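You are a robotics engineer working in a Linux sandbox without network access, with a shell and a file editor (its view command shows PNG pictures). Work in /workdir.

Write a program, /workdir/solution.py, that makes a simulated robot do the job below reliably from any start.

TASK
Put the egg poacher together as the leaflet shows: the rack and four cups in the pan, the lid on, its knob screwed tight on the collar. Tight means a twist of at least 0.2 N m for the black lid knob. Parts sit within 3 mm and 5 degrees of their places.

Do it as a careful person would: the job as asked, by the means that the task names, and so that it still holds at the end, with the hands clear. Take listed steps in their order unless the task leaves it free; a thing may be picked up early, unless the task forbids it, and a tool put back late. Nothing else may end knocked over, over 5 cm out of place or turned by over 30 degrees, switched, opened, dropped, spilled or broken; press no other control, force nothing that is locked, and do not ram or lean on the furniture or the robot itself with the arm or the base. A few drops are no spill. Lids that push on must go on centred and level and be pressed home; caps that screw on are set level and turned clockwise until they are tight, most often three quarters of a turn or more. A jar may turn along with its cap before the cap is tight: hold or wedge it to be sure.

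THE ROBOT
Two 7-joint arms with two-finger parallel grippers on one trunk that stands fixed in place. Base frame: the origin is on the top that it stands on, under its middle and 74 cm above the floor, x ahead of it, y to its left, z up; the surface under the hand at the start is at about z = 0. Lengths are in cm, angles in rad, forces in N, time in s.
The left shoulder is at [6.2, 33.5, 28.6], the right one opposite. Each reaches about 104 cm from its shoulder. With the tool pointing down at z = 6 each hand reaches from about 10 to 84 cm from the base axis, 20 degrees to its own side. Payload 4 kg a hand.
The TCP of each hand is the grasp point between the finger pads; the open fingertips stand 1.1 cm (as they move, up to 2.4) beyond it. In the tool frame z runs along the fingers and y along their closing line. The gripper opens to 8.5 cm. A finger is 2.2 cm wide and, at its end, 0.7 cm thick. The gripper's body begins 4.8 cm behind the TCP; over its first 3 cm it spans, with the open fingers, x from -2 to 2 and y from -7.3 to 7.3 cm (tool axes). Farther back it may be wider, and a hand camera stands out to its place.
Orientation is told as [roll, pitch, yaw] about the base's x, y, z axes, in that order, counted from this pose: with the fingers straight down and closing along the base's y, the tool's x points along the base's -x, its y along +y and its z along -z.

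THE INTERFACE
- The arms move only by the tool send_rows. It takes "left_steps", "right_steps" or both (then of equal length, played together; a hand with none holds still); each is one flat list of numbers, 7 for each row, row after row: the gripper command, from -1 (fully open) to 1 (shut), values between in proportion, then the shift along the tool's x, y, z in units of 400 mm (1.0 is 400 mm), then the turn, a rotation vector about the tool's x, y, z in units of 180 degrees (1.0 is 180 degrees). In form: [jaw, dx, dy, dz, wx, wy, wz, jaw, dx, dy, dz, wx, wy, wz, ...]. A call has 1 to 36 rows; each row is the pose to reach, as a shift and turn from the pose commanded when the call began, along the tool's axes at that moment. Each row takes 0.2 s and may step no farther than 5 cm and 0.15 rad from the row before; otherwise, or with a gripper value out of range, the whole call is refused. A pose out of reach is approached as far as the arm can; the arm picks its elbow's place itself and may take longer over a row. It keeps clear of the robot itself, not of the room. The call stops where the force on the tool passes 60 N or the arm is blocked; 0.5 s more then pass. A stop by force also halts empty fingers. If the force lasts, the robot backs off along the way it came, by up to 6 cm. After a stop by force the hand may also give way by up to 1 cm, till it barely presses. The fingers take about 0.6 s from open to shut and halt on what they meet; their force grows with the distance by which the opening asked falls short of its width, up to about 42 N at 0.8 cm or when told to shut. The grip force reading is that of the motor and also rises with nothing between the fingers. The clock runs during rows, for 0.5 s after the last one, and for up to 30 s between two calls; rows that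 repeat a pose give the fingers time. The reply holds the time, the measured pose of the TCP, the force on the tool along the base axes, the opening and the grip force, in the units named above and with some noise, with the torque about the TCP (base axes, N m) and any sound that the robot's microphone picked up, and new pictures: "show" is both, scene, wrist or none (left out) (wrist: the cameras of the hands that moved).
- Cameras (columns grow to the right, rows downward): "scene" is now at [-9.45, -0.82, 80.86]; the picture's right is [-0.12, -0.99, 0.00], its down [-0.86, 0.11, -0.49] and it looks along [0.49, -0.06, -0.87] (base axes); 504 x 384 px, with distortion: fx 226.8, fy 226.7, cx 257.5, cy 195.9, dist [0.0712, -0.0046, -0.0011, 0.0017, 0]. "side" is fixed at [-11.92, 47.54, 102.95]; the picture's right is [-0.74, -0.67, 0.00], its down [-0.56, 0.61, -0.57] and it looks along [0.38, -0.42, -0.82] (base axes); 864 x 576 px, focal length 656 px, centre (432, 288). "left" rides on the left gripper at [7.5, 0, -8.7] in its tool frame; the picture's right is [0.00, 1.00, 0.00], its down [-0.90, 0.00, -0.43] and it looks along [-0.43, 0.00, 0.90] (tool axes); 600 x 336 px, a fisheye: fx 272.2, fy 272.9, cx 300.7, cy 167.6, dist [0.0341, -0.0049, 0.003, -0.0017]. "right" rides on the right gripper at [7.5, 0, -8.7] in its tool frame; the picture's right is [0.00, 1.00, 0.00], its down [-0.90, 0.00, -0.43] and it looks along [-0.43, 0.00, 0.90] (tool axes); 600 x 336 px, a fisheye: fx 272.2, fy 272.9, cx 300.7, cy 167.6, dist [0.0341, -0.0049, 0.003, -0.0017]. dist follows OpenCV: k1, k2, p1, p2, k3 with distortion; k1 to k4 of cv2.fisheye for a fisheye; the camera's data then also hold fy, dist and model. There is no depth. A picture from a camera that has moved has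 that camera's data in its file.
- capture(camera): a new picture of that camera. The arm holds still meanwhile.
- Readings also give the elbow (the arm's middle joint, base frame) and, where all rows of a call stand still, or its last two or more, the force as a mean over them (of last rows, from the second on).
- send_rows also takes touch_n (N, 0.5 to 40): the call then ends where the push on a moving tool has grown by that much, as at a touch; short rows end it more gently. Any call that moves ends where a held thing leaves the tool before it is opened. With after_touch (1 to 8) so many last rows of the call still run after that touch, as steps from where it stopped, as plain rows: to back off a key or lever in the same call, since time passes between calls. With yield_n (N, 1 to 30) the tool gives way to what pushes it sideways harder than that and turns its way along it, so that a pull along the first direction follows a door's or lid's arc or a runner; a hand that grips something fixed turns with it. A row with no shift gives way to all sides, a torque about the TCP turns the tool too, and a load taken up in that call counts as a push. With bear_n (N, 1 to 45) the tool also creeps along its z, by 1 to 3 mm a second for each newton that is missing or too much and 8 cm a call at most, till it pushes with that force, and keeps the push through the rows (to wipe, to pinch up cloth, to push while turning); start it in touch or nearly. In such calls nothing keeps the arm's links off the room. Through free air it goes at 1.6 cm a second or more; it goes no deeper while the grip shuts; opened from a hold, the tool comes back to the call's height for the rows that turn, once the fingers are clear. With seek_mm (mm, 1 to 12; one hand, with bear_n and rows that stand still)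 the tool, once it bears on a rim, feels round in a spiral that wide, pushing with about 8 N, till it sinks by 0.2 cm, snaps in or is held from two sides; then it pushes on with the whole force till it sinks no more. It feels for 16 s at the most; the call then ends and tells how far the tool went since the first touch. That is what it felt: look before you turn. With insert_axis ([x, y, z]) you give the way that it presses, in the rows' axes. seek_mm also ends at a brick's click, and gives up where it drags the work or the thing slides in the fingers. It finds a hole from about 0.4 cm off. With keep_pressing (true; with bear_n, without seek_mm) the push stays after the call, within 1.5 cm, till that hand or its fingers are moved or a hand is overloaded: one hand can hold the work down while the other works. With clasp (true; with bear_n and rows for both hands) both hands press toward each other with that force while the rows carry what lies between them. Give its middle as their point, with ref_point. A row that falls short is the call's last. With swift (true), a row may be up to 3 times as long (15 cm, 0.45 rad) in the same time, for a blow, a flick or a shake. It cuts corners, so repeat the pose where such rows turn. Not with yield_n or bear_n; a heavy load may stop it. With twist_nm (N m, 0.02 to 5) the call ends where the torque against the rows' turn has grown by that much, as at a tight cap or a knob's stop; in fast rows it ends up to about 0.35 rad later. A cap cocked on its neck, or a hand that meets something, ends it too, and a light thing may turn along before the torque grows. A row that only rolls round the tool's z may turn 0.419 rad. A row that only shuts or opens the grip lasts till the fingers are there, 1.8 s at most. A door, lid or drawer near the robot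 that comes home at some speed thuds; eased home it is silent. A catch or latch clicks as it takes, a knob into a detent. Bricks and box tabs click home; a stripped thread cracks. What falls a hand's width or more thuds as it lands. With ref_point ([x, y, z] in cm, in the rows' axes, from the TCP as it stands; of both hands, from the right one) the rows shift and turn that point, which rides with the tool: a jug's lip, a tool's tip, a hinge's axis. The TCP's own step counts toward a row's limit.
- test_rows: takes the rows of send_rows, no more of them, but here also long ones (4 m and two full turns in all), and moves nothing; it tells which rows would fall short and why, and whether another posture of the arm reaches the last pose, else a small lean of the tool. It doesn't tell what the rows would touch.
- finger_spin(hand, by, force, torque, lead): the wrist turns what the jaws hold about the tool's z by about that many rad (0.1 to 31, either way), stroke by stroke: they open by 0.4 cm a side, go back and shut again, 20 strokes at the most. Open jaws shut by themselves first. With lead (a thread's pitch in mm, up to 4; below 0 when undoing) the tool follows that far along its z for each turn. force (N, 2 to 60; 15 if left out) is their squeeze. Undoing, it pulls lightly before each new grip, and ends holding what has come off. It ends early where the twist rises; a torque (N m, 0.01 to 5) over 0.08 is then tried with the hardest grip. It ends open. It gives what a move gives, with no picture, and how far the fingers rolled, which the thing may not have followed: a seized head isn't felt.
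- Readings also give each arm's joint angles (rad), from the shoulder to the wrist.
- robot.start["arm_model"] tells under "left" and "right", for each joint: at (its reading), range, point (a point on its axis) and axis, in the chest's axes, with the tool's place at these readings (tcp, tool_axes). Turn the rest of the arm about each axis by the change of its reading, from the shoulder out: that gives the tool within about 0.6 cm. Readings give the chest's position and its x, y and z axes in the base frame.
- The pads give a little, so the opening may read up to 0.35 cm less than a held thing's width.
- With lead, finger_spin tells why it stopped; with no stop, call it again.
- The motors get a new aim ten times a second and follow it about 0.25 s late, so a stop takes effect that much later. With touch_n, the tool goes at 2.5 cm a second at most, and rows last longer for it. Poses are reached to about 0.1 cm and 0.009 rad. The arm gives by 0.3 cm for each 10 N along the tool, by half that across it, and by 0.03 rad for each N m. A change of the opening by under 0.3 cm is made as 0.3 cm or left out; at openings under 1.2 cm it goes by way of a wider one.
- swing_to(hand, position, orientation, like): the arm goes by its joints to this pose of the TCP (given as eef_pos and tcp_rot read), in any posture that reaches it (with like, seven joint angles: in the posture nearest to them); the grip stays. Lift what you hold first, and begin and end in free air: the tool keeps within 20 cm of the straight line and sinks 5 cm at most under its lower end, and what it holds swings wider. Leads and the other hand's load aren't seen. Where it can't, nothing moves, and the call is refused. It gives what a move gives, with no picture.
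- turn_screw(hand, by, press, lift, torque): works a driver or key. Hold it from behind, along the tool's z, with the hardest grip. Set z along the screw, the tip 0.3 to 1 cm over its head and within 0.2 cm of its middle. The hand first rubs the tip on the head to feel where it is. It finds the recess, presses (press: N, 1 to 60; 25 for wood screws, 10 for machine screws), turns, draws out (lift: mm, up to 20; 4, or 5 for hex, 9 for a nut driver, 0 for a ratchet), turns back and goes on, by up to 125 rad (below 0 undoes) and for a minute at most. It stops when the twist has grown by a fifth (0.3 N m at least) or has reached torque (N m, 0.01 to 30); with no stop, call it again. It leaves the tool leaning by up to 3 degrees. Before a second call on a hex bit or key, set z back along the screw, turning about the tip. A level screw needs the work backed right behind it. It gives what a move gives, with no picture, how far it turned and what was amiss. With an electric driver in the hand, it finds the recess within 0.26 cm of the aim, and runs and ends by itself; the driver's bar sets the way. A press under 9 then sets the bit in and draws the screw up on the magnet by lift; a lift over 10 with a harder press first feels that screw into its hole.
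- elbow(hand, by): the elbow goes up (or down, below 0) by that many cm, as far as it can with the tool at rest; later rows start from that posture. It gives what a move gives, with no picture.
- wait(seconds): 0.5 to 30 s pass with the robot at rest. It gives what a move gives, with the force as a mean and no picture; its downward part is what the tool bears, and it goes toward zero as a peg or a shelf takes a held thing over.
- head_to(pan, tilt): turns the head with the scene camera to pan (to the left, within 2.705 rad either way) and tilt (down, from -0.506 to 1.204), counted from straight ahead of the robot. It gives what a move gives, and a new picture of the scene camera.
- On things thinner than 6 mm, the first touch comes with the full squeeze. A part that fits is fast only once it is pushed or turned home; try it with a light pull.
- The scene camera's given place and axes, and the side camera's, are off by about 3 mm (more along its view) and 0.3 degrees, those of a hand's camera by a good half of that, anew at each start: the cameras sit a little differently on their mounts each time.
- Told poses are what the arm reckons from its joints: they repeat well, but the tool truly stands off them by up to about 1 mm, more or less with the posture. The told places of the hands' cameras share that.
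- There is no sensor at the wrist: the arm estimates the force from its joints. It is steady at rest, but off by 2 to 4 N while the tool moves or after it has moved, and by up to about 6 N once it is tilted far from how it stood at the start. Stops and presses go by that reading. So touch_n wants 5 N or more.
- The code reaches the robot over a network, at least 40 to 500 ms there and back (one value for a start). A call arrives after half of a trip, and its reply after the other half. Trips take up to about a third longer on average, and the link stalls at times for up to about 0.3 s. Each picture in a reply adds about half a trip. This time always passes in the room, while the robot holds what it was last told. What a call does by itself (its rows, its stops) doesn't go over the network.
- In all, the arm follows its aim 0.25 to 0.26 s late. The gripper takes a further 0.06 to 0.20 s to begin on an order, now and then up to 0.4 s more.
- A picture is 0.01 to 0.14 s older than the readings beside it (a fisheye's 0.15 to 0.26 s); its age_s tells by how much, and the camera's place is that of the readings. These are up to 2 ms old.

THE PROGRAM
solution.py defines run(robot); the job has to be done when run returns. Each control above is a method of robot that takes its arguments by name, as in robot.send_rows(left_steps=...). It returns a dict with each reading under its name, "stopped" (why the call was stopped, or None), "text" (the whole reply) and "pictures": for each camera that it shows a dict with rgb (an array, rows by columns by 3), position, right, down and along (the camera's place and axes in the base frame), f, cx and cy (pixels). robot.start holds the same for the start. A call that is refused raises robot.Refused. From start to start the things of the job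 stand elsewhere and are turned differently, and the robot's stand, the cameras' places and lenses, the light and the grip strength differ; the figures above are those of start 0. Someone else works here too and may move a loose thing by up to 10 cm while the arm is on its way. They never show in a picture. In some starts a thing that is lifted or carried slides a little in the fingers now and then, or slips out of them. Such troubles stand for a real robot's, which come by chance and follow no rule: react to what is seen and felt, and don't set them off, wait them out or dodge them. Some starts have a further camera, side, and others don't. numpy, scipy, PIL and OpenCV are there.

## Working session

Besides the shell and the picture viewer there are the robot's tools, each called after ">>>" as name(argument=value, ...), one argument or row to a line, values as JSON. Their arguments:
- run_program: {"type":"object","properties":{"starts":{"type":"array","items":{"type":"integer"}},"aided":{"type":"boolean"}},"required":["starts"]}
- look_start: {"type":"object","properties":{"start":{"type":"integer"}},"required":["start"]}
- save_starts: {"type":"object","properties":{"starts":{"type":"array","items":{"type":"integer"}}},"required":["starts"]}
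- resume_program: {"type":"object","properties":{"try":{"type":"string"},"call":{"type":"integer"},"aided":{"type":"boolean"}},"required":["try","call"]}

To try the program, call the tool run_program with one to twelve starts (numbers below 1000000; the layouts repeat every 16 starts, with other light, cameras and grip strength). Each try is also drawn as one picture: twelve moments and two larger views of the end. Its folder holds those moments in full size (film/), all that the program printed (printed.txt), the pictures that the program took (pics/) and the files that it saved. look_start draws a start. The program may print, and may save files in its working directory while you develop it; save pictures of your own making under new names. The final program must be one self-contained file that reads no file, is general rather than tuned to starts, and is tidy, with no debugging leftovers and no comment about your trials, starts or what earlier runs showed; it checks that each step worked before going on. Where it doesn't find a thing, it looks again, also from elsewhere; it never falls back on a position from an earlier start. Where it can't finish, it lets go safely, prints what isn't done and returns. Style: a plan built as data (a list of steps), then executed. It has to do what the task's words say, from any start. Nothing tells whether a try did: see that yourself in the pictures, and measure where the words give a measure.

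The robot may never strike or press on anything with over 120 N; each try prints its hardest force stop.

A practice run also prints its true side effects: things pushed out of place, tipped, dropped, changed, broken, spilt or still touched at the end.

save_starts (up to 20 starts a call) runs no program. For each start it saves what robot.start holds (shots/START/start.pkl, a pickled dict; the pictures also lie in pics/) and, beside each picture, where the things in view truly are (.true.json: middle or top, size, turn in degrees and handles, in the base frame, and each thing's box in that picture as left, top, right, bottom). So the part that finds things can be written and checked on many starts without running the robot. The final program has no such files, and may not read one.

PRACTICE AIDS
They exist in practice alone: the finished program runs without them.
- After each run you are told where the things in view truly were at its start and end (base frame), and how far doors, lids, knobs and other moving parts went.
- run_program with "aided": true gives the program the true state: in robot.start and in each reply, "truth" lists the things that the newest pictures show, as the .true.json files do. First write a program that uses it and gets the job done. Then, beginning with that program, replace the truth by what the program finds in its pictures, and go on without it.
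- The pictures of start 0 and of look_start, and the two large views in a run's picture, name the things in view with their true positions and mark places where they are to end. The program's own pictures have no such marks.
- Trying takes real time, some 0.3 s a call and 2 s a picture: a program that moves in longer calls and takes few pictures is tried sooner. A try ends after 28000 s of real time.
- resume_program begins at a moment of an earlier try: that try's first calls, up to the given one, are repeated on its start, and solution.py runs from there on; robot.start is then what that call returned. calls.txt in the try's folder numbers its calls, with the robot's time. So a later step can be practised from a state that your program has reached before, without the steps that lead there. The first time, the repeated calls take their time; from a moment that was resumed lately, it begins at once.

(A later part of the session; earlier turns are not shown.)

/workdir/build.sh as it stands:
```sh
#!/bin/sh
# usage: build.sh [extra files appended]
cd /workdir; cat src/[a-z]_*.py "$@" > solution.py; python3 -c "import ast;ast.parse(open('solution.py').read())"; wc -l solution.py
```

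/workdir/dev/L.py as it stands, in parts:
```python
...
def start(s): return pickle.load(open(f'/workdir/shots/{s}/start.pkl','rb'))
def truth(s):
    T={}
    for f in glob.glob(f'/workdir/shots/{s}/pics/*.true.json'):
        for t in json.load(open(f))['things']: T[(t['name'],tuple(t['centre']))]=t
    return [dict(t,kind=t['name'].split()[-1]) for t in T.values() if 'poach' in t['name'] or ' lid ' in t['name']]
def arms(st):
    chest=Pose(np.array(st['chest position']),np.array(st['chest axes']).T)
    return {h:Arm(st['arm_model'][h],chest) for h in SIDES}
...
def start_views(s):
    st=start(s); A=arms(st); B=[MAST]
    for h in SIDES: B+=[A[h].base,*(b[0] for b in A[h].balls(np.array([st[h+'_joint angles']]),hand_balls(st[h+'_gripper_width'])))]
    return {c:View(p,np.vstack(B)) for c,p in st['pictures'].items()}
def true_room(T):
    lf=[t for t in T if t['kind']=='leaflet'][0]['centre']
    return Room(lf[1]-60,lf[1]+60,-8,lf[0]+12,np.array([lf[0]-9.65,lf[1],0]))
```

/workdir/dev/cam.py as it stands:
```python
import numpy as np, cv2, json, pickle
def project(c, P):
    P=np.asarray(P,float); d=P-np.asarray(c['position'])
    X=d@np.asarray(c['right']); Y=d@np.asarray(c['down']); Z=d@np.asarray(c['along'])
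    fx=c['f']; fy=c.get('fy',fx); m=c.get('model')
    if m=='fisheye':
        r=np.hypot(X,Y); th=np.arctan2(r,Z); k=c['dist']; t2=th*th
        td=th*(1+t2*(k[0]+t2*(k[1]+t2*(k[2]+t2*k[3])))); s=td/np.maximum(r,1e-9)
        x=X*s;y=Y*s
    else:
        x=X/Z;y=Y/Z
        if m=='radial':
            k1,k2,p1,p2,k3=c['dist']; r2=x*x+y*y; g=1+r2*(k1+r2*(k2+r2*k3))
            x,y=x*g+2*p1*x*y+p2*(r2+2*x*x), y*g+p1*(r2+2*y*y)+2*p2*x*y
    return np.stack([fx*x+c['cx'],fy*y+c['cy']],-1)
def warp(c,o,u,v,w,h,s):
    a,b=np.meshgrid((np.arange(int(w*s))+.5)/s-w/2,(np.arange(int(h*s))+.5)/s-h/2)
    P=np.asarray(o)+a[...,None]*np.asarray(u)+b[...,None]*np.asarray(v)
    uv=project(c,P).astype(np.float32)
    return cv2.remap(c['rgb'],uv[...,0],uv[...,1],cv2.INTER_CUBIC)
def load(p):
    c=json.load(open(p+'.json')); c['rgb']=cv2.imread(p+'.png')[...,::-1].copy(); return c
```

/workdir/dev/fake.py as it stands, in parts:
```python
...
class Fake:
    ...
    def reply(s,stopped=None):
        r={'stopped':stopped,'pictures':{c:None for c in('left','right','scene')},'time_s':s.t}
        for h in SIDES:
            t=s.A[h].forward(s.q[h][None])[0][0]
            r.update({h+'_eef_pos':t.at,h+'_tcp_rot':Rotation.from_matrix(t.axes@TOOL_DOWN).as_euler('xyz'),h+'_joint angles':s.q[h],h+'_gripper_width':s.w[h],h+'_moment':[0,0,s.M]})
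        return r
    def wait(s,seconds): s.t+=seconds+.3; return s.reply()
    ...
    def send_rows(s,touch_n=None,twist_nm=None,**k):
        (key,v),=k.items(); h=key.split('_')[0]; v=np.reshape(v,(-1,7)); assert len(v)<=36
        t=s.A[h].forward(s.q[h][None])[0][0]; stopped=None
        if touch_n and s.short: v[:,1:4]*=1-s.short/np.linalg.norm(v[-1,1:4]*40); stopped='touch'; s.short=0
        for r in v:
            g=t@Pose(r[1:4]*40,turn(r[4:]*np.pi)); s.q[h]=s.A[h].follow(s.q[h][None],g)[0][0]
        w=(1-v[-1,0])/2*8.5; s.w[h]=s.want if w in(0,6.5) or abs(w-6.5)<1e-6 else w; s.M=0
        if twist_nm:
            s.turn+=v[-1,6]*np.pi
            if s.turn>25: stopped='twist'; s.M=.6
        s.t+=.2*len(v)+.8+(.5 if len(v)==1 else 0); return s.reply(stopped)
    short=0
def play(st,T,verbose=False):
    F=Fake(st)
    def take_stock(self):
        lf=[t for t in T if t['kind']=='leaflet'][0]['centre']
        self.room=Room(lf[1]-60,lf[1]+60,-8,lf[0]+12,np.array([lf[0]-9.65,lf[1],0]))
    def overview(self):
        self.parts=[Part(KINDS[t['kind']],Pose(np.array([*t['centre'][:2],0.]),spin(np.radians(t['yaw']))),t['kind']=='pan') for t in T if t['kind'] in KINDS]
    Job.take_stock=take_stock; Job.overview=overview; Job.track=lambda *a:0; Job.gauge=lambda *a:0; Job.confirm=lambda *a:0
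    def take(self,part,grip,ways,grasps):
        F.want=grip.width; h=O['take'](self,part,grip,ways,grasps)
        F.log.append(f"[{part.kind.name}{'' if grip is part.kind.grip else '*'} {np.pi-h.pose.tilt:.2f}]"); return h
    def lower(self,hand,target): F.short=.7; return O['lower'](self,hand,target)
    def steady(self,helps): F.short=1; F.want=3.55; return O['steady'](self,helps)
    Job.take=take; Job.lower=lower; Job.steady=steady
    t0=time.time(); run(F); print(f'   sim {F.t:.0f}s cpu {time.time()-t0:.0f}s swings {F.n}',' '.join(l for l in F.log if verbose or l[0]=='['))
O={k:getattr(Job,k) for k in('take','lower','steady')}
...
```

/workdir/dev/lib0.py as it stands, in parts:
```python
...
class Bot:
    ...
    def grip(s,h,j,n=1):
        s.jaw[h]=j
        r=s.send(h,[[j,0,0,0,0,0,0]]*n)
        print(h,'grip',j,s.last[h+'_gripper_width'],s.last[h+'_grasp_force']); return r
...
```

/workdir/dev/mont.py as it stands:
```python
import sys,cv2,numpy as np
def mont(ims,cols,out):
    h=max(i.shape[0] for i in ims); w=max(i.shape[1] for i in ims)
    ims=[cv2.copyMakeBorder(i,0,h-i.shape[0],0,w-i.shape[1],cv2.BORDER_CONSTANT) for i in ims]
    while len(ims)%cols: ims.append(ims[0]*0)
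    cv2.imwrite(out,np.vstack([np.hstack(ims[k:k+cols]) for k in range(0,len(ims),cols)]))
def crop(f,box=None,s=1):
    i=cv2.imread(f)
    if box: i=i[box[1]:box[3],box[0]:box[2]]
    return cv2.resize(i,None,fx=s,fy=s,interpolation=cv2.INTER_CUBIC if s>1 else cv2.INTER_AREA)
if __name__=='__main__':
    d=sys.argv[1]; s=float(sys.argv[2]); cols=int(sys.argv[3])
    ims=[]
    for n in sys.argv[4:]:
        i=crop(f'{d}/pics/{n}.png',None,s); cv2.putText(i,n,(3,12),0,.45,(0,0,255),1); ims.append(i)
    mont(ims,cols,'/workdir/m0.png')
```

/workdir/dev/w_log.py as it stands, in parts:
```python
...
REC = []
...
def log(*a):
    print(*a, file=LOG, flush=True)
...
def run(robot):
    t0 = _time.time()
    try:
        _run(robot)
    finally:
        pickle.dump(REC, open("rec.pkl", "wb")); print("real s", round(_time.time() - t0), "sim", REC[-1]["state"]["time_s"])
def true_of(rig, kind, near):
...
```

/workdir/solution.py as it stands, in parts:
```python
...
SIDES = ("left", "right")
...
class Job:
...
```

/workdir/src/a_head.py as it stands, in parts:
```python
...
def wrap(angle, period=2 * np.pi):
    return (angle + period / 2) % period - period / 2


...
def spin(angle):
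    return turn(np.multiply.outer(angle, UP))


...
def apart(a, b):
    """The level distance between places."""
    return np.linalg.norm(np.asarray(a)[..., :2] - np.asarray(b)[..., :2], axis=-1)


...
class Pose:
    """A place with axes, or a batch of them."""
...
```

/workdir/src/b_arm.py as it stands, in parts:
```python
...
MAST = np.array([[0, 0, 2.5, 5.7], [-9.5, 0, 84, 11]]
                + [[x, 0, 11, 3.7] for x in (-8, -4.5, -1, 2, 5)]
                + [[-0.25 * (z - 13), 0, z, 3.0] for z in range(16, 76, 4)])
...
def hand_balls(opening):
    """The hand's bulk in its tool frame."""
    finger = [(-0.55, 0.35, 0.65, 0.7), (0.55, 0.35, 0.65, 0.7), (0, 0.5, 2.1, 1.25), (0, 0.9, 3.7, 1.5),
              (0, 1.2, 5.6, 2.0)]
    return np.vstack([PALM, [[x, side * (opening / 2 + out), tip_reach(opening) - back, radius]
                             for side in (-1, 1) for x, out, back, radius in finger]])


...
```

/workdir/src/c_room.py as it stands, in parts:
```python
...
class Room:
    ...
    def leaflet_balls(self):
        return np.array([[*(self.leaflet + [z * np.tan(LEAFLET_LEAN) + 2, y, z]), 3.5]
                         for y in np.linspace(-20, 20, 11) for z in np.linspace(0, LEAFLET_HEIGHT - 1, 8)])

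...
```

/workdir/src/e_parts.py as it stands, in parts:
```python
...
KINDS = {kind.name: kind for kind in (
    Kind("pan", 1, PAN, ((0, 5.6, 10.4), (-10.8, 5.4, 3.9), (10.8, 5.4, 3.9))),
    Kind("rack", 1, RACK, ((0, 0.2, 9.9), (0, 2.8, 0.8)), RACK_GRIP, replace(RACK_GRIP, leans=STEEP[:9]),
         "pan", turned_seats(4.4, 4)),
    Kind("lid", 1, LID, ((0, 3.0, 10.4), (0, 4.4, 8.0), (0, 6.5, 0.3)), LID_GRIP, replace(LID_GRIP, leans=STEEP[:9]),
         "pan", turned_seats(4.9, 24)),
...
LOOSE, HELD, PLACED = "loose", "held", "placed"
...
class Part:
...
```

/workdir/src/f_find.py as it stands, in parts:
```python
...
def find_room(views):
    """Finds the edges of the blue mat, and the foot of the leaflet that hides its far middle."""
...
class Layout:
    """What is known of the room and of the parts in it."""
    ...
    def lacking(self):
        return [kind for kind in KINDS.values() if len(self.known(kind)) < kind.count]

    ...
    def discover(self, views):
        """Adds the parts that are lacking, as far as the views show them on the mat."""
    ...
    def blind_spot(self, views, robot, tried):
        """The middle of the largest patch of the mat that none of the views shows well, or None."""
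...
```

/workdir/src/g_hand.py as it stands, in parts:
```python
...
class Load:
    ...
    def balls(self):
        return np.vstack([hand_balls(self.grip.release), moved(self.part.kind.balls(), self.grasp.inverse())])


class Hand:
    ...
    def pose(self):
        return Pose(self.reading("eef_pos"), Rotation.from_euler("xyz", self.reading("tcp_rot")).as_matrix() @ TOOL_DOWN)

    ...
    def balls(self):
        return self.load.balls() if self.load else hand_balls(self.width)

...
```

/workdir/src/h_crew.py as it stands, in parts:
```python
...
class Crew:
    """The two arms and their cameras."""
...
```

```bash
cd /workdir && cat > dev/w_cmp.py <<'EOF'


# ======== dev wrapper: beliefs against the truth (logging only)
JOB = []
_init2 = Job.__init__
def init2(self, robot):
    _init2(self, robot); JOB.append(self)
Job.__init__ = init2
def compare(what, part, extra=""):
    p = true_of(JOB[0].rig, part.kind, part.pose)
    if p is None:
        log("   ", what, part.kind.name, part.pose.at, "NOT IN TRUTH", extra); return
    REC[-1]["tags"].append((what, part.kind.name, p.at, p.yaw))
    log("   ", what, part.kind.name, "true", p.at, "belief-true", part.pose.at - p.at, "yaw", round(float(np.degrees(wrap(part.pose.yaw - p.yaw))), 1),
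        "tilt", round(float(np.degrees(part.pose.tilt)), 1), "/", p.t["tilt"], extra)
FITS = []
def logged(f):
    def g(*a, **k):
        r = f(*a, **k); FITS.append(f"({r.shown:.2f} {r.support:.2f} {r.doubt:.2f})"); return r
    return g
fit_standing, fit_free = logged(fit_standing), logged(fit_free)
def watch(cls, name, pick):
    f = getattr(cls, name)
    def g(self, *a, **k):
        FITS.clear(); part = pick(*a)
        before = part.pose.at
        try:
            return f(self, *a, **k)
        finally:
            compare(name, part, f"moved {part.pose.at - before} fits " + " ".join(FITS))
    setattr(cls, name, g)
watch(Layout, "track", lambda part, *a: part)
watch(Layout, "confirm", lambda part, *a: part)
watch(Job, "gauge", lambda hand: hand.load.part)
def watch_found(name):
    f = getattr(Layout, name)
    def g(self, *a):
        old = list(self.parts); f(self, *a)
        log("   ", name, [(p.kind.name, p.pose.at.round(1).tolist()) for p in self.parts if p not in old], "lacking", [k.name for k in self.lacking()])
    setattr(Layout, name, g)
watch_found("discover"); watch_found("discover_on_top")
EOF
cat > dev/t20.py <<'EOF'
from L import *
for s in map(int,sys.argv[1:]):
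    V=start_views(s); T=truth(s); t0=time.time()
    lay=Layout(find_room(list(V.values())))
    for v in V.values(): v.balls=np.vstack([v.balls,lay.room.leaflet_balls()])
    lay.discover(list(V.values())); t1=time.time()
    bad=[(p.kind.name,p.pose.at) for p in lay.parts if min([apart(t['centre'],p.pose.at) for t in T if t['kind']==p.kind.name]+[99])>1.2]
    st=start(s); A=arms(st); B=[MAST]
    for h in SIDES: B+=[A[h].base,*(b[0] for b in A[h].balls(np.array([st[h+'_joint angles']]),hand_balls(8.5)))]
    b=lay.blind_spot(list(V.values()),np.vstack(B),[])
    miss=[(t['kind'],t['centre'][:2]) for t in T if t['kind'] in KINDS and min([apart(t['centre'],p.pose.at) for p in lay.parts if p.kind.name==t['kind']]+[99])>1.2]
    print(s,len(V),'bad',bad,'lack',[k.name for k in lay.lacking()],miss,'blind',b,f'{t1-t0:.1f}s {time.time()-t1:.1f}s')
EOF
cd dev && python3 t20.py 0 1 2 3 4 5 6 7 8 9 10 11 12 13 14 15
```

```text
0 4 bad [] lack [] [] blind [ 12.5 -54.5   0. ] 4.4s 0.6s
1 4 bad [] lack [] [] blind [ 14.5 -52.    0. ] 4.2s 0.3s
2 4 bad [('collar', array([ 17.12, -37.35,   0.  ]))] lack [] [('collar', [16.8, -38.7])] blind [28. 49.  0.] 3.9s 0.4s
3 4 bad [] lack [] [] blind [  7.  -46.5   0. ] 4.5s 0.4s
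4 4 bad [] lack [] [] blind [ 19.5 -42.    0. ] 3.6s 0.3s
5 4 bad [] lack [] [] blind [ 13.  -41.5   0. ] 3.5s 0.4s
6 4 bad [] lack [] [] blind [16.5 63.5  0. ] 3.1s 0.3s
7 4 bad [] lack [] [] blind [17. 58.  0.] 3.4s 0.4s
8 4 bad [] lack [] [] blind [ 12.  -48.5   0. ] 3.8s 0.3s
9 4 bad [] lack ['knob'] [('knob', [19.7, -45.1])] blind [ 15.5 -56.5   0. ] 3.9s 0.3s
10 4 bad [] lack [] [] blind [15. 48.  0.] 4.0s 0.4s
11 4 bad [] lack [] [] blind [ 13. -59.   0.] 4.4s 0.3s
12 4 bad [] lack [] [] blind [23.5 67.5  0. ] 4.6s 0.3s
13 4 bad [] lack [] [] blind [14.5 58.   0. ] 3.8s 0.3s
14 4 bad [] lack ['collar'] [('collar', [16.7, -64.5])] blind [ 16.5 -57.5   0. ] 4.4s 0.3s
15 4 bad [] lack [] [] blind [ 12. -53.   0.] 3.9s 0.3s
```

```bash
cd /workdir/dev && python3 - <<'EOF'
s=open('fake.py').read()
a=s.index('def play'); b=s.index("O={k:")
s=s[:a]+'''def play(st,T,verbose=False):
    F=Fake(st)
    L.find_room=lambda views:true_room(T)
    def discover(self,views):
        if not self.parts: self.parts=[Part(KINDS[t['kind']],Pose(np.array([*t['centre'][:2],0.]),spin(np.radians(t['yaw']))),PLACED if t['kind']=='pan' else LOOSE) for t in T if t['kind'] in KINDS]
    def confirm(self,part,target,view): part.pose,part.state=target,PLACED
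    Layout.discover=discover; Layout.track=lambda *a,**k:0; Job.gauge=lambda *a:0; Layout.confirm=confirm; Crew.view=lambda *a:F.wait(1); Job.press=lambda *a:0
    def take(self,part,grip,ways,grasps):
        F.want=grip.width; h=O['take'](self,part,grip,ways,grasps)
        F.log.append(f"[{part.kind.name}{'' if grip is part.kind.grip else '*'} {np.pi-h.pose.tilt:.2f}]"); return h
    def lower(self,hand,target): F.short=.7; return O['lower'](self,hand,target)
    def steady(self,helps): F.short=1; F.want=3.55; return O['steady'](self,helps)
    Job.take=take; Job.lower=lower; Job.steady=steady
    t0=time.time(); run(F); print(f'   sim {F.t:.0f}s cpu {time.time()-t0:.0f}s swings {F.n}',' '.join(l for l in F.log if verbose or l[0]=='['))
'''+s[b:]
s=s.replace("h+'_moment':[0,0,s.M]","h+'_moment':[0,0,s.M],h+'_wrist_force':[0,0,0]").replace("w=(1-v[-1,0])/2*8.5; s.w[h]=s.want if w in(0,6.5) or abs(w-6.5)<1e-6 else w; s.M=0","w=(1-v[-1,0])/2*8.5; s.w[h]=s.want if w in(0,6.5) or abs(w-6.5)<1e-6 else w; s.M=s.M*(w==0)")
open('fake.py','w').write(s)
EOF
(python3 fake.py 0 1 2 3 4 5 6 7 > o0 2>&1 &  python3 fake.py 8 9 10 11 12 13 14 15 > o1 2>&1; wait); cat o0 o1
```

```text
0 The egg poacher is put together.
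   sim 491s cpu 11s swings 40 [rack 0.00] [cup 0.00] [cup 0.00] [cup 0.00] [cup 0.00] [lid 0.00] [collar 0.30] [knob 0.15]
1 The egg poacher is put together.
   sim 540s cpu 14s swings 43 [rack 0.00] [cup 0.00] [cup 0.00] [cup 0.15] [cup 0.00] [lid 0.00] [collar 0.15] [knob* 0.60] [knob 0.00]
2 The egg poacher is put together.
   sim 509s cpu 9s swings 39 [rack 0.00] [cup 0.00] [cup 0.00] [cup 0.15] [cup 0.00] [lid 0.00] [collar 0.15] [knob 0.15]
3 The egg poacher is put together.
   sim 501s cpu 10s swings 38 [rack 0.00] [cup 0.00] [cup 0.00] [cup 0.15] [cup 0.00] [lid 0.00] [collar 0.00] [knob 0.15]
4 The egg poacher is put together.
   sim 522s cpu 12s swings 39 [rack 0.00] [cup 0.15] [cup 0.00] [cup* 0.15] [cup 0.00] [cup 0.00] [lid 0.00] [collar 0.00] [knob 0.00]
5 The egg poacher is put together.
   sim 522s cpu 14s swings 38 [rack 0.00] [cup 0.00] [cup 0.00] [cup 0.15] [cup* 0.30] [cup 0.00] [lid 0.00] [collar 0.00] [knob 0.15]
6 The egg poacher is put together.
   sim 597s cpu 14s swings 48 [rack 0.00] [cup 0.00] [cup 0.00] [cup* 0.30] [cup 0.00] [cup* 0.00] [cup 0.00] [lid 0.00] [collar 0.00] [knob* 0.45] [knob 0.00]
7 The egg poacher is put together.
   sim 515s cpu 11s swings 44 [rack 0.00] [cup 0.00] [cup 0.15] [cup 0.15] [cup 0.15] [lid 0.00] [collar 0.15] [knob 0.00]
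8 The egg poacher is put together.
   sim 498s cpu 11s swings 42 [rack 0.00] [cup 0.15] [cup 0.00] [cup 0.00] [cup 0.15] [lid 0.00] [collar 0.00] [knob 0.00]
9 The egg poacher is put together.
   sim 560s cpu 14s swings 44 [rack 0.00] [cup 0.00] [cup 0.15] [cup* 0.00] [cup 0.00] [cup* 0.30] [cup 0.00] [lid 0.00] [collar 0.15] [knob 0.30]
10 The egg poacher is put together.
   sim 503s cpu 11s swings 39 [rack 0.00] [cup 0.00] [cup 0.15] [cup 0.00] [cup 0.00] [lid 0.00] [collar 0.00] [knob 0.15]
11 The egg poacher is put together.
   sim 535s cpu 13s swings 42 [rack 0.00] [cup 0.00] [cup 0.00] [cup* 0.30] [cup 0.00] [cup 0.15] [lid 0.00] [collar 0.30] [knob 0.00]
12 The egg poacher is put together.
   sim 610s cpu 18s swings 45 [rack 0.00] [cup 0.15] [cup* 0.15] [cup 0.00] [cup* 0.15] [cup 0.00] [cup* 0.60] [cup 0.00] [lid 0.00] [collar 0.00] [knob 0.15]
13 The egg poacher is put together.
   sim 491s cpu 9s swings 39 [rack 0.00] [cup 0.00] [cup 0.00] [cup 0.00] [cup 0.00] [lid 0.00] [collar 0.00] [knob 0.30]
14 The egg poacher is put together.
   sim 568s cpu 13s swings 46 [rack 0.00] [cup 0.00] [cup 0.15] [cup 0.00] [cup* 0.15] [cup 0.00] [lid 0.00] [collar 0.00] [knob 0.00]
15 The egg poacher is put together.
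   sim 489s cpu 8s swings 37 [rack 0.00] [cup 0.00] [cup 0.00] [cup 0.00] [cup 0.00] [lid 0.00] [collar 0.00] [knob 0.15]
```

```bash
cd /workdir && ./build.sh dev/w_log.py dev/w_cmp.py
```

```text
1614 solution.py
```

>>> run_program(
  starts=[1,2,3,4,5,12],
  aided=true,
)

```text
start 1: the program ran to its end; ended at 897 s after 522 calls; force stops 0; side effects: none; picture: runs/014_start1/film.png
truly, at the start (base frame, cm): poacher pan middle [35.4, -20.6, 2.8], turned -90.0 degrees; poacher rack middle [42.6, 6.8, 1.4], turned -81.0 degrees; poaching cup middle [8.4, -12.0, 2.3], turned 35.0 degrees; poaching cup middle [24.5, 9.9, 2.3], turned -99.0 degrees; poaching cup middle [14.6, 22.8, 2.3], turned 0.0 degrees; poaching cup middle [18.9, -10.5, 2.3], turned -93.0 degrees; glass poacher lid middle [43.7, -51.3, 3.3], turned -86.0 degrees; steel lid collar middle [28.5, -38.9, 0.5], turned 169.0 degrees; black lid knob middle [13.9, -28.5, 1.4], turned -114.0 degrees; egg poacher leaflet middle [66.8, -20.6, 13.3], turned -90.0 degrees
truly, at the end (base frame, cm): poacher pan middle [35.6, -21.6, 2.8], turned -93.0 degrees; poacher rack middle [35.6, -21.6, 5.8], turned 177.0 degrees; poaching cup middle [39.4, -18.1, 4.4], turned 42.0 degrees; poaching cup middle [39.2, -25.5, 4.4], turned -47.0 degrees; poaching cup middle [32.0, -17.7, 4.4], turned 132.0 degrees; poaching cup middle [31.7, -25.2, 4.4], turned -138.0 degrees; glass poacher lid middle [35.7, -21.8, 8.2], turned -73.0 degrees; steel lid collar middle [35.7, -21.7, 9.7], turned 166.0 degrees; black lid knob middle [35.7, -21.8, 11.6], turned -152.0 degrees
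set cup 1 into the rack: the cup slipped out of the fingers
set cup 4 into the rack: the cup came to rest +0.4 cm off its seat's height
screw the knob tight: the left hand fell short (out of reach)
screw the knob tight: the left hand fell short (out of reach)
screw the knob tight: the left hand fell short (out of reach)
Not done: screw the knob tight
real s 2377 sim 857.6

start 2: the program ran to its end; ended at 850 s after 492 calls; force stops 0; side effects: none; picture: runs/014_start2/film.png
truly, at the start (base frame, cm): poacher pan middle [39.9, -9.7, 2.8], turned -178.0 degrees; poacher rack middle [44.4, 13.9, 1.4], turned -90.0 degrees; poaching cup middle [15.8, -2.0, 2.3], turned 6.0 degrees; poaching cup middle [7.6, 15.8, 2.3], turned 51.0 degrees; poaching cup middle [27.2, 31.2, 2.3], turned -17.0 degrees; poaching cup middle [26.7, -31.1, 2.3], turned -6.0 degrees; glass poacher lid middle [44.6, -42.6, 3.3], turned -92.0 degrees; steel lid collar middle [16.8, -38.7, 0.5], turned 94.0 degrees; black lid knob middle [16.3, -27.8, 1.4], turned -69.0 degrees; egg poacher leaflet middle [66.8, -10.6, 13.3], turned -90.0 degrees
truly, at the end (base frame, cm): poacher pan middle [39.8, -10.3, 2.8], turned 176.0 degrees; poacher rack middle [39.8, -10.3, 5.8], turned 176.0 degrees; poaching cup middle [35.7, -13.9, 4.4], turned -138.0 degrees; poaching cup middle [36.3, -6.3, 4.4], turned 131.0 degrees; poaching cup middle [43.3, -14.3, 4.4], turned -49.0 degrees; poaching cup middle [43.9, -6.9, 4.4], turned 41.0 degrees; glass poacher lid middle [39.9, -10.5, 8.2], turned -111.0 degrees; steel lid collar middle [39.9, -10.5, 9.7], turned 91.0 degrees; black lid knob middle [39.9, -10.5, 11.6], turned -56.0 degrees
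put the knob on the stud: the lid is not where it was
put the knob on the stud: the lid is not where it was
put the knob on the stud: the lid is not where it was
screw the knob tight: the right hand fell short (out of reach)
screw the knob tight: the left hand fell short (out of reach)
The egg poacher is put together.
real s 2402 sim 815.4

start 3: the program ran to its end; ended at 682 s after 433 calls; force stops 0; side effects: none; picture: runs/014_start3/film.png
truly, at the start (base frame, cm): poacher pan middle [38.0, -16.7, 2.8], turned -178.0 degrees; poacher rack middle [43.6, 10.9, 1.4], turned -79.0 degrees; poaching cup middle [24.3, 2.3, 2.3], turned 2.0 degrees; poaching cup middle [14.7, 15.7, 2.3], turned -105.0 degrees; poaching cup middle [16.5, 27.7, 2.3], turned -65.0 degrees; poaching cup middle [14.5, -19.2, 2.3], turned -77.0 degrees; glass poacher lid middle [43.0, -43.4, 3.3], turned -95.0 degrees; steel lid collar middle [32.2, -60.0, 0.5], turned -128.0 degrees; black lid knob middle [19.1, -52.1, 1.4], turned -104.0 degrees; egg poacher leaflet middle [66.8, -15.6, 13.3], turned -90.0 degrees
truly, at the end (base frame, cm): poacher pan middle [37.9, -16.9, 2.8], turned -176.0 degrees; poacher rack middle [37.9, -16.8, 5.8], turned -87.0 degrees; poaching cup middle [41.9, -20.4, 4.4], turned -42.0 degrees; poaching cup middle [34.3, -20.8, 4.4], turned -131.0 degrees; poaching cup middle [33.9, -13.3, 4.4], turned 139.0 degrees; poaching cup middle [41.5, -13.0, 4.4], turned 48.0 degrees; glass poacher lid middle [37.8, -17.1, 8.2], turned -13.0 degrees; steel lid collar middle [37.8, -17.1, 9.7], turned -124.0 degrees; black lid knob middle [37.8, -17.1, 11.6], turned -37.0 degrees
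set cup 1 into the rack: the cup came to rest +0.6 cm off its seat's height
screw the knob tight: the right arm did not arrive (stopped (left hand): the held thing left the tool; the commanded pose is now the measured one)
screw the knob tight: the lid is not where it was
screw the knob tight: the knob did not get tight
Not done: screw the knob tight
real s 1937 sim 448.7

start 4: the program ran to its end; ended at 564 s after 380 calls; force stops 0; side effects: none; picture: runs/014_start4/film.png
truly, at the start (base frame, cm): poacher pan middle [35.4, 9.4, 2.8], turned -90.0 degrees; poacher rack middle [43.4, 36.9, 1.4], turned -70.0 degrees; poaching cup middle [15.7, 22.4, 2.3], turned -7.0 degrees; poaching cup middle [21.5, 38.2, 2.3], turned 54.0 degrees; poaching cup middle [15.9, 57.4, 2.3], turned -65.0 degrees; poaching cup middle [17.4, -1.5, 2.3], turned -31.0 degrees; glass poacher lid middle [47.9, -30.6, 3.3], turned -151.0 degrees; steel lid collar middle [16.5, -14.0, 0.5], turned 17.0 degrees; black lid knob middle [29.4, -25.0, 1.4], turned 51.0 degrees; egg poacher leaflet middle [66.8, 9.4, 13.3], turned -90.0 degrees
truly, at the end (base frame, cm): poacher pan middle [35.4, 9.4, 2.8], turned -90.0 degrees; poacher rack middle [35.5, 9.3, 5.8], turned 180.0 degrees; poaching cup middle [31.6, 5.6, 4.4], turned -136.0 degrees; poaching cup middle [31.7, 13.1, 4.4], turned 136.0 degrees; poaching cup middle [39.3, 5.6, 4.4], turned -45.0 degrees; poaching cup middle [39.2, 13.2, 4.4], turned 45.0 degrees; glass poacher lid middle [35.4, 9.2, 8.2], turned -60.0 degrees; steel lid collar middle [35.4, 9.2, 9.7], turned 93.0 degrees; black lid knob middle [35.4, 9.2, 11.6], turned 18.0 degrees
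set the rack into the pan: the rack has been moved
The egg poacher is put together.
real s 1428 sim 419.8

start 5: the program ran to its end; ended at 776 s after 494 calls; force stops 0; side effects: none; picture: runs/014_start5/film.png
truly, at the start (base frame, cm): poacher pan middle [38.9, 9.6, 2.8], turned -89.0 degrees; poacher rack middle [44.9, 46.1, 1.4], turned 177.0 degrees; poaching cup middle [8.5, 15.0, 2.3], turned 108.0 degrees; poaching cup middle [17.8, 35.8, 2.3], turned 118.0 degrees; poaching cup middle [26.4, 60.7, 2.3], turned 42.0 degrees; poaching cup middle [16.5, -2.2, 2.3], turned 145.0 degrees; glass poacher lid middle [38.0, -18.7, 3.3], turned -88.0 degrees; steel lid collar middle [21.7, -19.1, 0.5], turned -119.0 degrees; black lid knob middle [35.4, -34.4, 1.4], turned -108.0 degrees; egg poacher leaflet middle [66.6, 6.1, 13.3], turned -91.0 degrees
truly, at the end (base frame, cm): poacher pan middle [39.1, 9.4, 2.8], turned -90.0 degrees; poacher rack middle [39.2, 9.4, 5.8], turned 180.0 degrees; poaching cup middle [35.3, 13.2, 4.4], turned 135.0 degrees; poaching cup middle [43.0, 5.6, 4.4], turned -45.0 degrees; poaching cup middle [43.1, 13.1, 4.4], turned 44.0 degrees; poaching cup middle [35.3, 5.7, 4.4], turned -135.0 degrees; glass poacher lid middle [39.3, 9.2, 8.2], turned -107.0 degrees; steel lid collar middle [39.3, 9.2, 9.7], turned -48.0 degrees; black lid knob middle [39.3, 9.2, 11.6], turned -147.0 degrees
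set cup 4 into the rack: the cup has been moved
screw the knob tight: the right hand fell short (out of reach)
screw the knob tight: the left hand fell short (out of reach)
screw the knob tight: the right hand fell short (out of reach)
Not done: screw the knob tight
real s 2056 sim 744.1

start 12: the program ran to its end; ended at 860 s after 472 calls; force stops 0; side effects: none; picture: runs/014_start12/film.png
truly, at the start (base frame, cm): poacher pan middle [35.4, 9.4, 2.8], turned -90.0 degrees; poacher rack middle [43.4, 36.9, 1.4], turned -70.0 degrees; poaching cup middle [9.2, 22.0, 2.3], turned 23.0 degrees; poaching cup middle [17.1, 37.5, 2.3], turned 179.0 degrees; poaching cup middle [28.0, 42.8, 2.3], turned -60.0 degrees; poaching cup middle [14.5, 0.9, 2.3], turned 173.0 degrees; glass poacher lid middle [43.2, -20.7, 3.3], turned -83.0 degrees; steel lid collar middle [15.5, -13.2, 0.5], turned 62.0 degrees; black lid knob middle [12.1, -22.1, 1.4], turned -100.0 degrees; egg poacher leaflet middle [66.8, 9.4, 13.3], turned -90.0 degrees
truly, at the end (base frame, cm): poacher pan middle [35.5, 9.4, 2.8], turned -91.0 degrees; poacher rack middle [35.5, 9.4, 5.8], turned -91.0 degrees; poaching cup middle [39.5, 13.1, 4.4], turned 43.0 degrees; poaching cup middle [31.7, 5.5, 4.4], turned -136.0 degrees; poaching cup middle [39.4, 5.5, 4.4], turned -46.0 degrees; poaching cup middle [31.8, 13.4, 4.4], turned 134.0 degrees; glass poacher lid middle [35.6, 9.2, 8.2], turned -119.0 degrees; steel lid collar middle [35.6, 9.3, 9.7], turned 130.0 degrees; black lid knob middle [35.6, 9.2, 11.6], turned -102.0 degrees
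put the knob on the stud: the lid is not where it was
put the knob on the stud: the lid is not where it was
put the knob on the stud: the lid is not where it was
put the knob on the stud: the lid is not where it was
The egg poacher is put together.
real s 2083 sim 660.1
```

```bash
cd /workdir/runs && awk '/===== screw/{f=1} f' 014_start4/log.txt | cut -c1-170 | awk 'NR<22 || NR>75'
```

```text
===== screw the knob tight 401.4
294 405.4 swing l 0.04  [28.11, 9.82, 17.07] [-0.08, -0.377, 1.36] w 4.8 0.1 F [-0.8, -1.6, 1.1] Mz -0.07  
295 407.4 swing l 0.02  [27.09, 4.59, 16.88] [0.0, -0.789, 0.522] w 4.8 0.0 F [0.0, -2.4, 1.1] Mz 0.05  
296 408.6 send_ l 1  [27.1, 4.59, 16.88] [-0.002, -0.789, 0.522] w 1.48 0.0 F [0.0, -2.3, 1.0] Mz 0.05  
297 409.5 send_ l 2  [27.13, 4.55, 12.4] [0.002, -0.782, 0.529] w 1.48 0.0 F [-0.3, -0.4, 0.3] Mz -0.05  
298    rest Mz -0.06 F [-0.4, -0.4, 0.3] [-1.3, -0.8, 0.3]
299 413.0 send_ l 11 {'touch_n': 6.0} [27.07, 4.56, 10.83] [0.002, -0.783, 0.52] w 1.48 0.0 F [-0.2, -1.8, 2.9] Mz -0.03 stopped in row 9 (left hand): the force on the to
300 414.2 send_ l 3  [27.07, 4.53, 10.79] [0.002, -0.789, 0.522] w 1.52 1.1 F [-2.0, -1.1, 16.5] Mz 0.0  
301 417.6 swing r 0.03  [35.31, 9.28, 19.79] [0.003, -0.002, -1.833] w 2.2 0.1 F [0.4, 0.4, 0.9] Mz 0.12  
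302 418.8 send_ r 1  [35.31, 9.29, 19.78] [0.003, 0.0, -1.834] w 5.2 0.0 F [0.4, 0.6, 1.0] Mz 0.12  
303    rest Mz 0.13 F [-2.0, -1.1, 16.9] [0.3, 0.3, 0.8]
    track lid true [35.3   9.4   4.85] belief-true [-0.12 -0.01  0.05] yaw 0.0 tilt 0.0 / 0 moved [-0.11  0.1  -0.  ] fits (0.91 0.63 0.02)
305 420.9 send_ r 2  [35.1, 9.41, 16.2] [0.003, -0.002, -1.833] w 5.2 0.0 F [-0.3, 0.1, -0.2] Mz 0.03  
306 422.5 send_ r 5 {'touch_n': 8.0} [35.18, 9.35, 13.78] [-0.005, 0.0, -1.832] w 5.2 0.0 F [0.3, 0.5, 0.3] Mz 0.08  
307 424.5 send_ r 5  [35.24, 9.34, 13.88] [0.003, 0.005, -0.13] w 5.2 0.1 F [0.3, 1.5, -0.9] Mz -0.01  
308 426.2 send_ r 1  [35.23, 9.39, 13.87] [0.005, 0.005, -0.129] w 3.56 38.0 F [0.5, 2.6, -0.6] Mz -0.01  
309    rest Mz -0.01 F [-1.5, -1.1, 16.2] [0.5, 2.5, -0.6]
310 432.8 send_ r 23 {'twist_nm': 0.45} [35.38, 9.31, 13.81] [0.0, 0.0, 2.751] w 3.56 37.2 F [3.1, 0.6, -1.0] Mz 0.0  
311    rest Mz -0.01 F [-1.8, -1.5, 16.2] [3.0, 0.8, -1.1]
312 435.0 send_ r 1  [35.22, 9.4, 13.86] [-0.002, -0.005, 2.749] w 4.76 0.0 F [-0.5, 0.8, -0.5] Mz -0.04  
313    rest Mz -0.03 F [-1.9, -1.4, 16.2] [-0.5, 0.8, -0.7]
368    rest Mz 0.47 F [-1.9, 1.1, 16.7] [1.9, -0.7, -0.6]
369 545.4 send_ r 2  [35.44, 9.36, 13.76] [0.002, 0.007, -1.848] w 3.6 37.6 F [3.5, 0.0, -1.8] Mz 0.67  
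370    rest Mz 0.56 F [-1.9, 1.3, 16.5] [3.0, 0.0, -2.0]
371 547.4 send_ r 2  [35.46, 9.38, 13.74] [0.002, 0.002, -1.886] w 3.6 37.9 F [3.3, -0.7, -1.5] Mz 0.59  
372    rest Mz 0.44 F [-2.0, 1.3, 16.8] [3.1, -0.5, -1.1]
373    rest Mz 0.43 F [-2.0, 1.2, 16.5] [3.1, -0.4, -1.1]
374 550.9 send_ r 1  [35.33, 9.42, 13.84] [0.002, 0.007, -1.906] w 4.76 0.0 F [1.7, 0.9, -1.0] Mz -0.05  
375    rest Mz -0.05 F [-2.0, 1.2, 16.6] [1.6, 0.9, -1.0]
376 552.9 send_ r 2  [35.36, 9.38, 19.63] [0.0, 0.009, -1.906] w 4.76 0.2 F [-0.2, 0.9, -0.1] Mz -0.2  
377 554.1 send_ l 3  [27.06, 4.51, 19.19] [0.0, -0.785, 0.52] w 1.48 0.0 F [-0.4, -1.4, 0.3] Mz 0.03  
===== let go and take the hands away 554.1
378 558.1 swing r 0.02  [30.29, -32.88, 67.35] [-0.004, 0.641, 3.14] w 4.76 0.1 F [-0.8, -0.3, -1.1] Mz -0.32  
379 558.9 send_ l 1  [27.1, 4.49, 19.77] [0.002, -0.789, 0.518] w 1.48 0.0 F [-0.2, -1.1, 0.7] Mz -0.02  
380 563.5 swing l 0.0  [30.29, 32.88, 67.34] [0.0, 0.644, -3.141] w 1.48 0.0 F [1.0, -2.7, -0.2] Mz 0.09  
```

```bash
cd /workdir/runs && for s in 1 2 5; do echo "--- $s"; grep -B3 "fell short" 014_start$s/log.txt | cut -c1-190; done
```

```text
--- 1
409    rest Mz 0.0 F [-3.0, 4.4, 16.7] [0.5, 2.1, 0.7]
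410 700.2 send_ r 2  [35.54, -20.82, 19.64] [0.003, -0.007, -1.272] w 4.8 0.1 F [1.1, 3.4, -2.6] Mz -0.03  
411 701.6 send_ l 3  [27.29, -16.03, 18.93] [0.0, -0.822, -0.515] w 1.51 0.0 F [-0.4, 0.3, 1.2] Mz -0.31  
!!!!! SETBACK the left hand fell short (out of reach)
--
476    rest Mz 0.06 F [-3.4, 3.9, 16.3] [0.8, 2.1, 0.0]
477 808.5 send_ r 2  [35.41, -20.98, 19.59] [0.003, 0.0, -1.43] w 4.8 0.1 F [-0.9, 1.2, -1.9] Mz -0.01  
478 809.8 send_ l 3  [27.5, -16.25, 18.96] [-0.009, -0.808, -0.513] w 1.51 0.0 F [-0.2, 0.4, 0.7] Mz -0.23  
!!!!! SETBACK the left hand fell short (out of reach)
--
516    rest Mz 0.02 F [-1.9, 5.5, 15.7] [2.0, 1.5, 0.7]
517 883.7 send_ r 2  [35.66, -21.69, 19.62] [0.003, 0.002, -1.574] w 4.8 0.0 F [1.0, 0.0, -3.1] Mz -0.05  
518 885.2 send_ l 3  [27.43, -17.0, 18.94] [-0.002, -0.794, -0.518] w 1.51 0.0 F [-1.9, 0.0, 1.7] Mz -0.17  
!!!!! SETBACK the left hand fell short (out of reach)
--- 2
402    rest Mz 0.19 F [0.4, 0.2, 2.0] [1.9, 1.2, 15.7]
403 693.2 send_ l 2  [39.83, -9.92, 19.64] [-0.005, -0.005, -2.066] w 4.8 0.0 F [-0.1, 0.9, 0.8] Mz 0.11  
404 694.6 send_ r 3  [33.43, -2.61, 19.16] [0.012, -0.798, -0.799] w 1.48 0.0 F [1.4, 0.2, 0.3] Mz -0.13  
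!!!!! SETBACK the right hand fell short (out of reach)
--
451    rest Mz -0.02 F [-2.9, 3.3, 17.4] [2.0, -0.3, -1.8]
452 776.4 send_ r 2  [39.74, -10.19, 19.61] [0.002, -0.005, -0.976] w 4.76 0.0 F [-0.7, 0.2, -0.6] Mz -0.05  
453 777.8 send_ l 3  [30.32, -10.1, 19.0] [-0.012, -0.803, 0.012] w 1.48 0.1 F [-0.9, 0.0, 0.9] Mz 0.21  
!!!!! SETBACK the left hand fell short (out of reach)
--- 5
422    rest Mz -0.02 F [-0.8, 0.1, 1.3] [0.0, 0.4, 16.4]
423 651.9 send_ l 2  [39.06, 9.37, 19.72] [0.021, -0.003, -2.311] w 4.8 0.0 F [-1.3, -0.3, 1.4] Mz -0.1  
424 653.1 send_ r 3  [29.43, 10.45, 18.96] [0.014, -0.808, -0.008] w 1.48 0.0 F [2.9, -0.5, -0.5] Mz -0.14  
!!!!! SETBACK the right hand fell short (out of reach)
--
454    rest Mz 0.04 F [-2.2, 1.9, 12.4] [2.1, 0.2, 2.4]
455 708.2 send_ r 2  [39.16, 9.45, 19.64] [0.007, -0.003, -0.529] w 4.8 0.0 F [0.9, 1.1, 2.4] Mz 0.0  
456 709.4 send_ l 3  [30.99, 4.92, 19.17] [0.002, -0.79, 0.524] w 1.48 0.0 F [-1.8, 1.0, -1.9] Mz -0.14  
!!!!! SETBACK the left hand fell short (out of reach)
--
488    rest Mz 0.06 F [-2.5, -0.9, -0.6] [-1.0, 0.6, 12.5]
489 762.5 send_ l 2  [39.34, 9.41, 19.54] [-0.005, 0.002, -2.138] w 4.8 0.2 F [-0.7, 0.0, 0.2] Mz 0.04  
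490 763.7 send_ r 3  [29.84, 9.71, 19.2] [0.007, -0.789, -0.005] w 1.44 0.0 F [-0.3, 0.5, 1.0] Mz -0.19  
!!!!! SETBACK the right hand fell short (out of reach)
```

```bash
cd /workdir/runs && awk '/===== screw/{f=1} f' 014_start3/log.txt | cut -c1-200 | head -48; grep -B12 "===== screw" 014_start3/log.txt | cut -c1-200
```

```text
===== screw the knob tight 376.9
261 387.5 swing r 0.03  [30.35, -32.86, 67.34] [-0.003, 0.639, -3.14] w 4.79 0.0 F [1.7, 1.1, -1.0] Mz -0.31  
262 390.3 swing l 0.14  [47.19, 15.57, 45.01] [-0.618, 0.005, 1.963] w 1.29 0.0 F [-0.9, -2.1, 2.8] Mz 0.12  
263 393.1 swing l 0.01  [28.64, -14.12, 16.87] [0.007, -0.785, -0.265] w 1.29 0.1 F [0.2, -2.8, 3.1] Mz 0.46  
264 394.5 send_ l 1  [28.74, -14.11, 16.86] [0.007, -0.784, -0.263] w 1.6 0.1 F [-0.1, -2.6, 2.8] Mz 0.42  
265 395.7 send_ l 2  [28.73, -14.06, 12.41] [-0.009, -0.785, -0.262] w 1.6 0.0 F [-0.7, -3.5, 3.3] Mz 0.55  
266    rest Mz 0.55 F [-0.5, -3.5, 3.3] [1.5, 1.0, -1.0]
267 399.4 send_ l 11 {'touch_n': 6.0} [28.72, -14.08, 10.75] [-0.009, -0.784, -0.262] w 1.6 0.1 F [-1.3, -2.8, 4.3] Mz 0.55 stopped in row 9 (left hand): the force on the tool changed by as much as wa
268 400.6 send_ l 3  [28.73, -14.18, 10.71] [-0.004, -0.791, -0.257] w 1.6 1.0 F [-2.2, -2.5, 15.0] Mz 0.65  
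269 401.9 send_ l 3  [28.73, -14.18, 10.71] [-0.004, -0.792, -0.257] w 1.63 0.7 F [-2.5, -2.1, 16.8] Mz 0.65  
270 402.6 swing r 0.9  [30.35, -32.86, 67.36] [-0.003, 0.639, -3.14] w 4.79 0.2 F [1.6, 1.1, -0.8] Mz -0.32 stopped (left hand): the held thing left the tool; the commanded pose is now the measured  
!!!!! SETBACK the right arm did not arrive (stopped (left hand): the held thing left the tool; the commanded pose is now the measured one)
271 403.7 send_ l 1  [28.73, -14.21, 10.72] [-0.005, -0.792, -0.255] w 2.47 0.0 F [-1.5, -5.2, 3.5] Mz 0.73  
272 404.9 send_ l 3  [28.76, -14.14, 19.72] [-0.007, -0.791, -0.254] w 2.47 0.2 F [-1.1, -3.0, 2.2] Mz 0.41  
273 406.0 send_ r 1  [30.35, -32.87, 67.36] [-0.003, 0.639, -3.14] w 5.81 0.1 F [1.8, 1.1, -0.8] Mz -0.33  
274 407.1 swing r 0.03  [30.35, -32.87, 67.36] [-0.003, 0.639, -3.14] w 5.81 0.0 F [1.8, 1.1, -0.6] Mz -0.32  
275 412.7 swing l 0.04  [33.99, -14.3, 34.98] [0.001, 0.002, -0.522] w 2.47 0.0 F [-1.5, -0.4, 1.2] Mz -0.15  
276    rest Mz -0.15 F [-1.4, -0.3, 1.4] [1.8, 1.2, -0.6]
!!!!! SETBACK the lid is not where it was
    track lid true [ 38.1  -16.7    4.95] belief-true [-0.25  0.17 -0.05] yaw 0.0 tilt 0.0 / 0 moved [0. 0. 0.] fits (1.00 0.53 0.03) (1.00 0.53 0.03)
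278 415.3 send_ l 1  [33.98, -14.29, 34.98] [0.001, 0.002, -0.52] w 3.5 0.0 F [-1.4, -0.3, 1.2] Mz -0.16  
279 416.3 send_ r 1  [30.35, -32.86, 67.35] [-0.003, 0.639, -3.14] w 6.8 0.1 F [1.8, 1.3, -0.7] Mz -0.33  
280 417.3 swing r 0.03  [30.35, -32.86, 67.35] [-0.003, 0.639, -3.14] w 6.8 0.1 F [1.9, 1.2, -0.6] Mz -0.32  
281 422.7 swing l 0.01  [36.36, -19.06, 30.23] [0.003, -0.004, 1.045] w 3.5 0.0 F [-0.4, -1.0, 2.3] Mz -0.11  
282    rest Mz -0.1 F [-0.4, -1.0, 2.2] [1.9, 1.3, -0.4]
    track lid true [ 38.1  -16.7    4.95] belief-true [-0.05  0.03 -0.05] yaw 0.0 tilt 0.0 / 0 moved [ 0.2  -0.14 -0.  ] fits (1.00 0.65 0.02)
284 430.2 swing l 0.01  [30.29, 32.85, 67.41] [0.004, 0.64, -3.138] w 3.5 0.1 F [0.6, -4.6, 2.3] Mz 0.31  
285 435.2 swing r 0.06  [31.36, -9.99, 16.89] [-0.004, -0.782, -0.785] w 6.8 0.1 F [1.7, 0.1, -0.2] Mz -0.11  
286 436.6 send_ r 1  [31.37, -10.0, 16.88] [0.002, -0.787, -0.791] w 1.52 0.0 F [1.6, -0.2, -0.4] Mz -0.12  
287 437.7 send_ r 2  [31.41, -10.01, 12.45] [-0.005, -0.785, -0.78] w 1.52 0.1 F [0.5, 1.2, 0.4] Mz -0.18  
288    rest Mz -0.23 F [0.7, -4.4, 2.2] [0.2, 1.3, 0.0]
289 441.3 send_ r 10 {'touch_n': 6.0} [31.36, -9.94, 10.84] [0.002, -0.789, -0.784] w 1.52 0.0 F [0.7, 1.4, 2.1] Mz -0.18 stopped in row 9 (right hand): the force on the tool changed by as much as was
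290 442.5 send_ r 3  [31.36, -9.97, 10.82] [0.0, -0.794, -0.784] w 1.52 0.1 F [0.7, 2.6, 17.5] Mz -0.23  
291 446.3 swing l 0.03  [38.04, -16.68, 19.75] [-0.004, -0.001, 1.574] w 3.5 0.1 F [-2.5, -1.0, 2.5] Mz -0.11  
292 447.5 send_ l 1  [38.0, -16.65, 19.77] [-0.003, 0.0, 1.567] w 5.21 0.0 F [-1.2, -1.2, 3.2] Mz -0.15  
293    rest Mz -0.14 F [-1.4, -1.0, 3.0] [0.6, 1.8, 18.0]
    track lid true [ 38.1  -16.7    4.85] belief-true [-0.06  0.01  0.05] yaw 0.0 tilt 0.0 / 0 moved [-0.01 -0.01 -0.  ] fits (0.90 0.66 0.02)
295 450.1 send_ l 2  [38.09, -16.67, 16.24] [0.005, -0.004, 1.576] w 5.17 0.0 F [-1.1, -0.7, 3.9] Mz -0.05  
296 451.7 send_ l 5 {'touch_n': 8.0} [38.04, -16.74, 13.8] [-0.004, 0.0, 1.574] w 5.17 0.1 F [-1.2, -1.4, 2.6] Mz 0.01  
297 453.7 send_ l 5  [37.96, -16.79, 13.74] [0.007, 0.003, -3.012] w 5.17 0.0 F [-1.3, -1.0, 1.4] Mz -0.08  
298 455.5 send_ l 1  [37.99, -16.69, 13.87] [0.005, 0.004, -3.009] w 3.57 27.4 F [-1.6, -2.2, 4.1] Mz -0.1  
299    rest Mz -0.09 F [-1.7, -2.4, 4.2] [0.9, 1.7, 17.8]
300 461.9 send_ l 23 {'twist_nm': 0.45} [38.08, -16.8, 13.79] [0.001, -0.002, -0.131] w 3.57 27.5 F [3.0, -4.6, 1.9] Mz 0.06  
301    rest Mz 0.04 F [2.8, -4.4, 1.9] [0.6, 1.4, 17.7]
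302 464.8 send_ l 1  [38.07, -16.8, 13.8] [0.001, -0.004, -0.133] w 4.79 0.0 F [0.4, -0.9, 2.1] Mz 0.0  
303    rest Mz 0.0 F [0.3, -0.7, 2.0] [0.7, 1.4, 17.7]
304 469.8 send_ l 9  [38.07, -16.75, 13.81] [0.005, 0.0, -3.003] w 4.79 0.0 F [-1.1, -1.2, 2.4] Mz -0.13  
305 471.0 send_ l 1  [38.03, -16.78, 13.78] [0.005, 0.0, -3.007] w 3.57 27.7 F [-0.5, -1.8, 2.7] Mz -0.17  
247 359.6 swing l 0.01  [30.36, 32.85, 67.35] [0.002, 0.639, -3.137] w 1.29 0.0 F [0.3, -4.7, 2.1] Mz 0.47  
248 360.8 send_ r 3  [19.28, -52.14, 14.19] [0.0, 0.15, -0.269] w 3.61 27.4 F [0.0, -0.7, -0.3] Mz -0.02  
249 365.2 swing r 0.02  [37.93, -16.22, 19.01] [-0.005, 0.148, 1.337] w 3.57 26.7 F [0.2, 0.4, 0.7] Mz -0.03  
250 366.3 send_ r 2  [37.9, -16.33, 15.97] [-0.002, 0.152, 1.336] w 3.57 26.4 F [0.4, 0.0, 2.0] Mz 0.04  
    gauge knob true [ 37.9 -16.6  12.6] belief-true [-0.14  0.04  0.02] yaw 0.0 tilt 1.4 / 7 moved [-0.09  0.05  0.29] fits (0.61 0.82 0.15)
    track lid true [ 38.   -16.6    4.95] belief-true [-0.15  0.07 -0.05] yaw 0.0 tilt 0.0 / 0 moved [-0.03 -0.    0.  ] fits (0.79 0.66 0.01)
253 368.6 send_ r 1  [38.03, -16.22, 16.0] [0.009, 0.175, 1.337] w 3.57 26.2 F [1.5, 0.5, 0.7] Mz -0.14  
255 372.4 send_ r 11 {'touch_n': 6.0} [38.07, -16.16, 14.18] [0.008, 0.171, 1.337] w 3.57 26.5 F [0.6, -0.4, 1.5] Mz -0.07 stopped in row 9 (right hand): the force on the tool changed by as much as wa
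256 373.4 send_ r 1  [38.06, -16.15, 14.18] [0.0, 0.171, 1.335] w 4.79 0.0 F [1.2, -0.1, 1.2] Mz -0.13  
257 374.7 send_ r 3  [38.09, -16.23, 16.27] [0.0, 0.171, 1.335] w 4.79 0.0 F [0.6, 0.4, -0.1] Mz -0.14  
258 375.8 send_ r 2  [38.09, -16.24, 19.9] [0.0, 0.171, 1.335] w 4.79 0.0 F [1.4, -1.3, 1.1] Mz -0.01  
    confirm knob true [ 38.  -16.6  10.6] belief-true [-0.15  0.07 -0.  ] yaw 0.0 tilt 0.0 / 0 moved [-0.04 -0.09 -0.21] fits (1.00 1.00 0.02)
===== screw the knob tight 376.9
```

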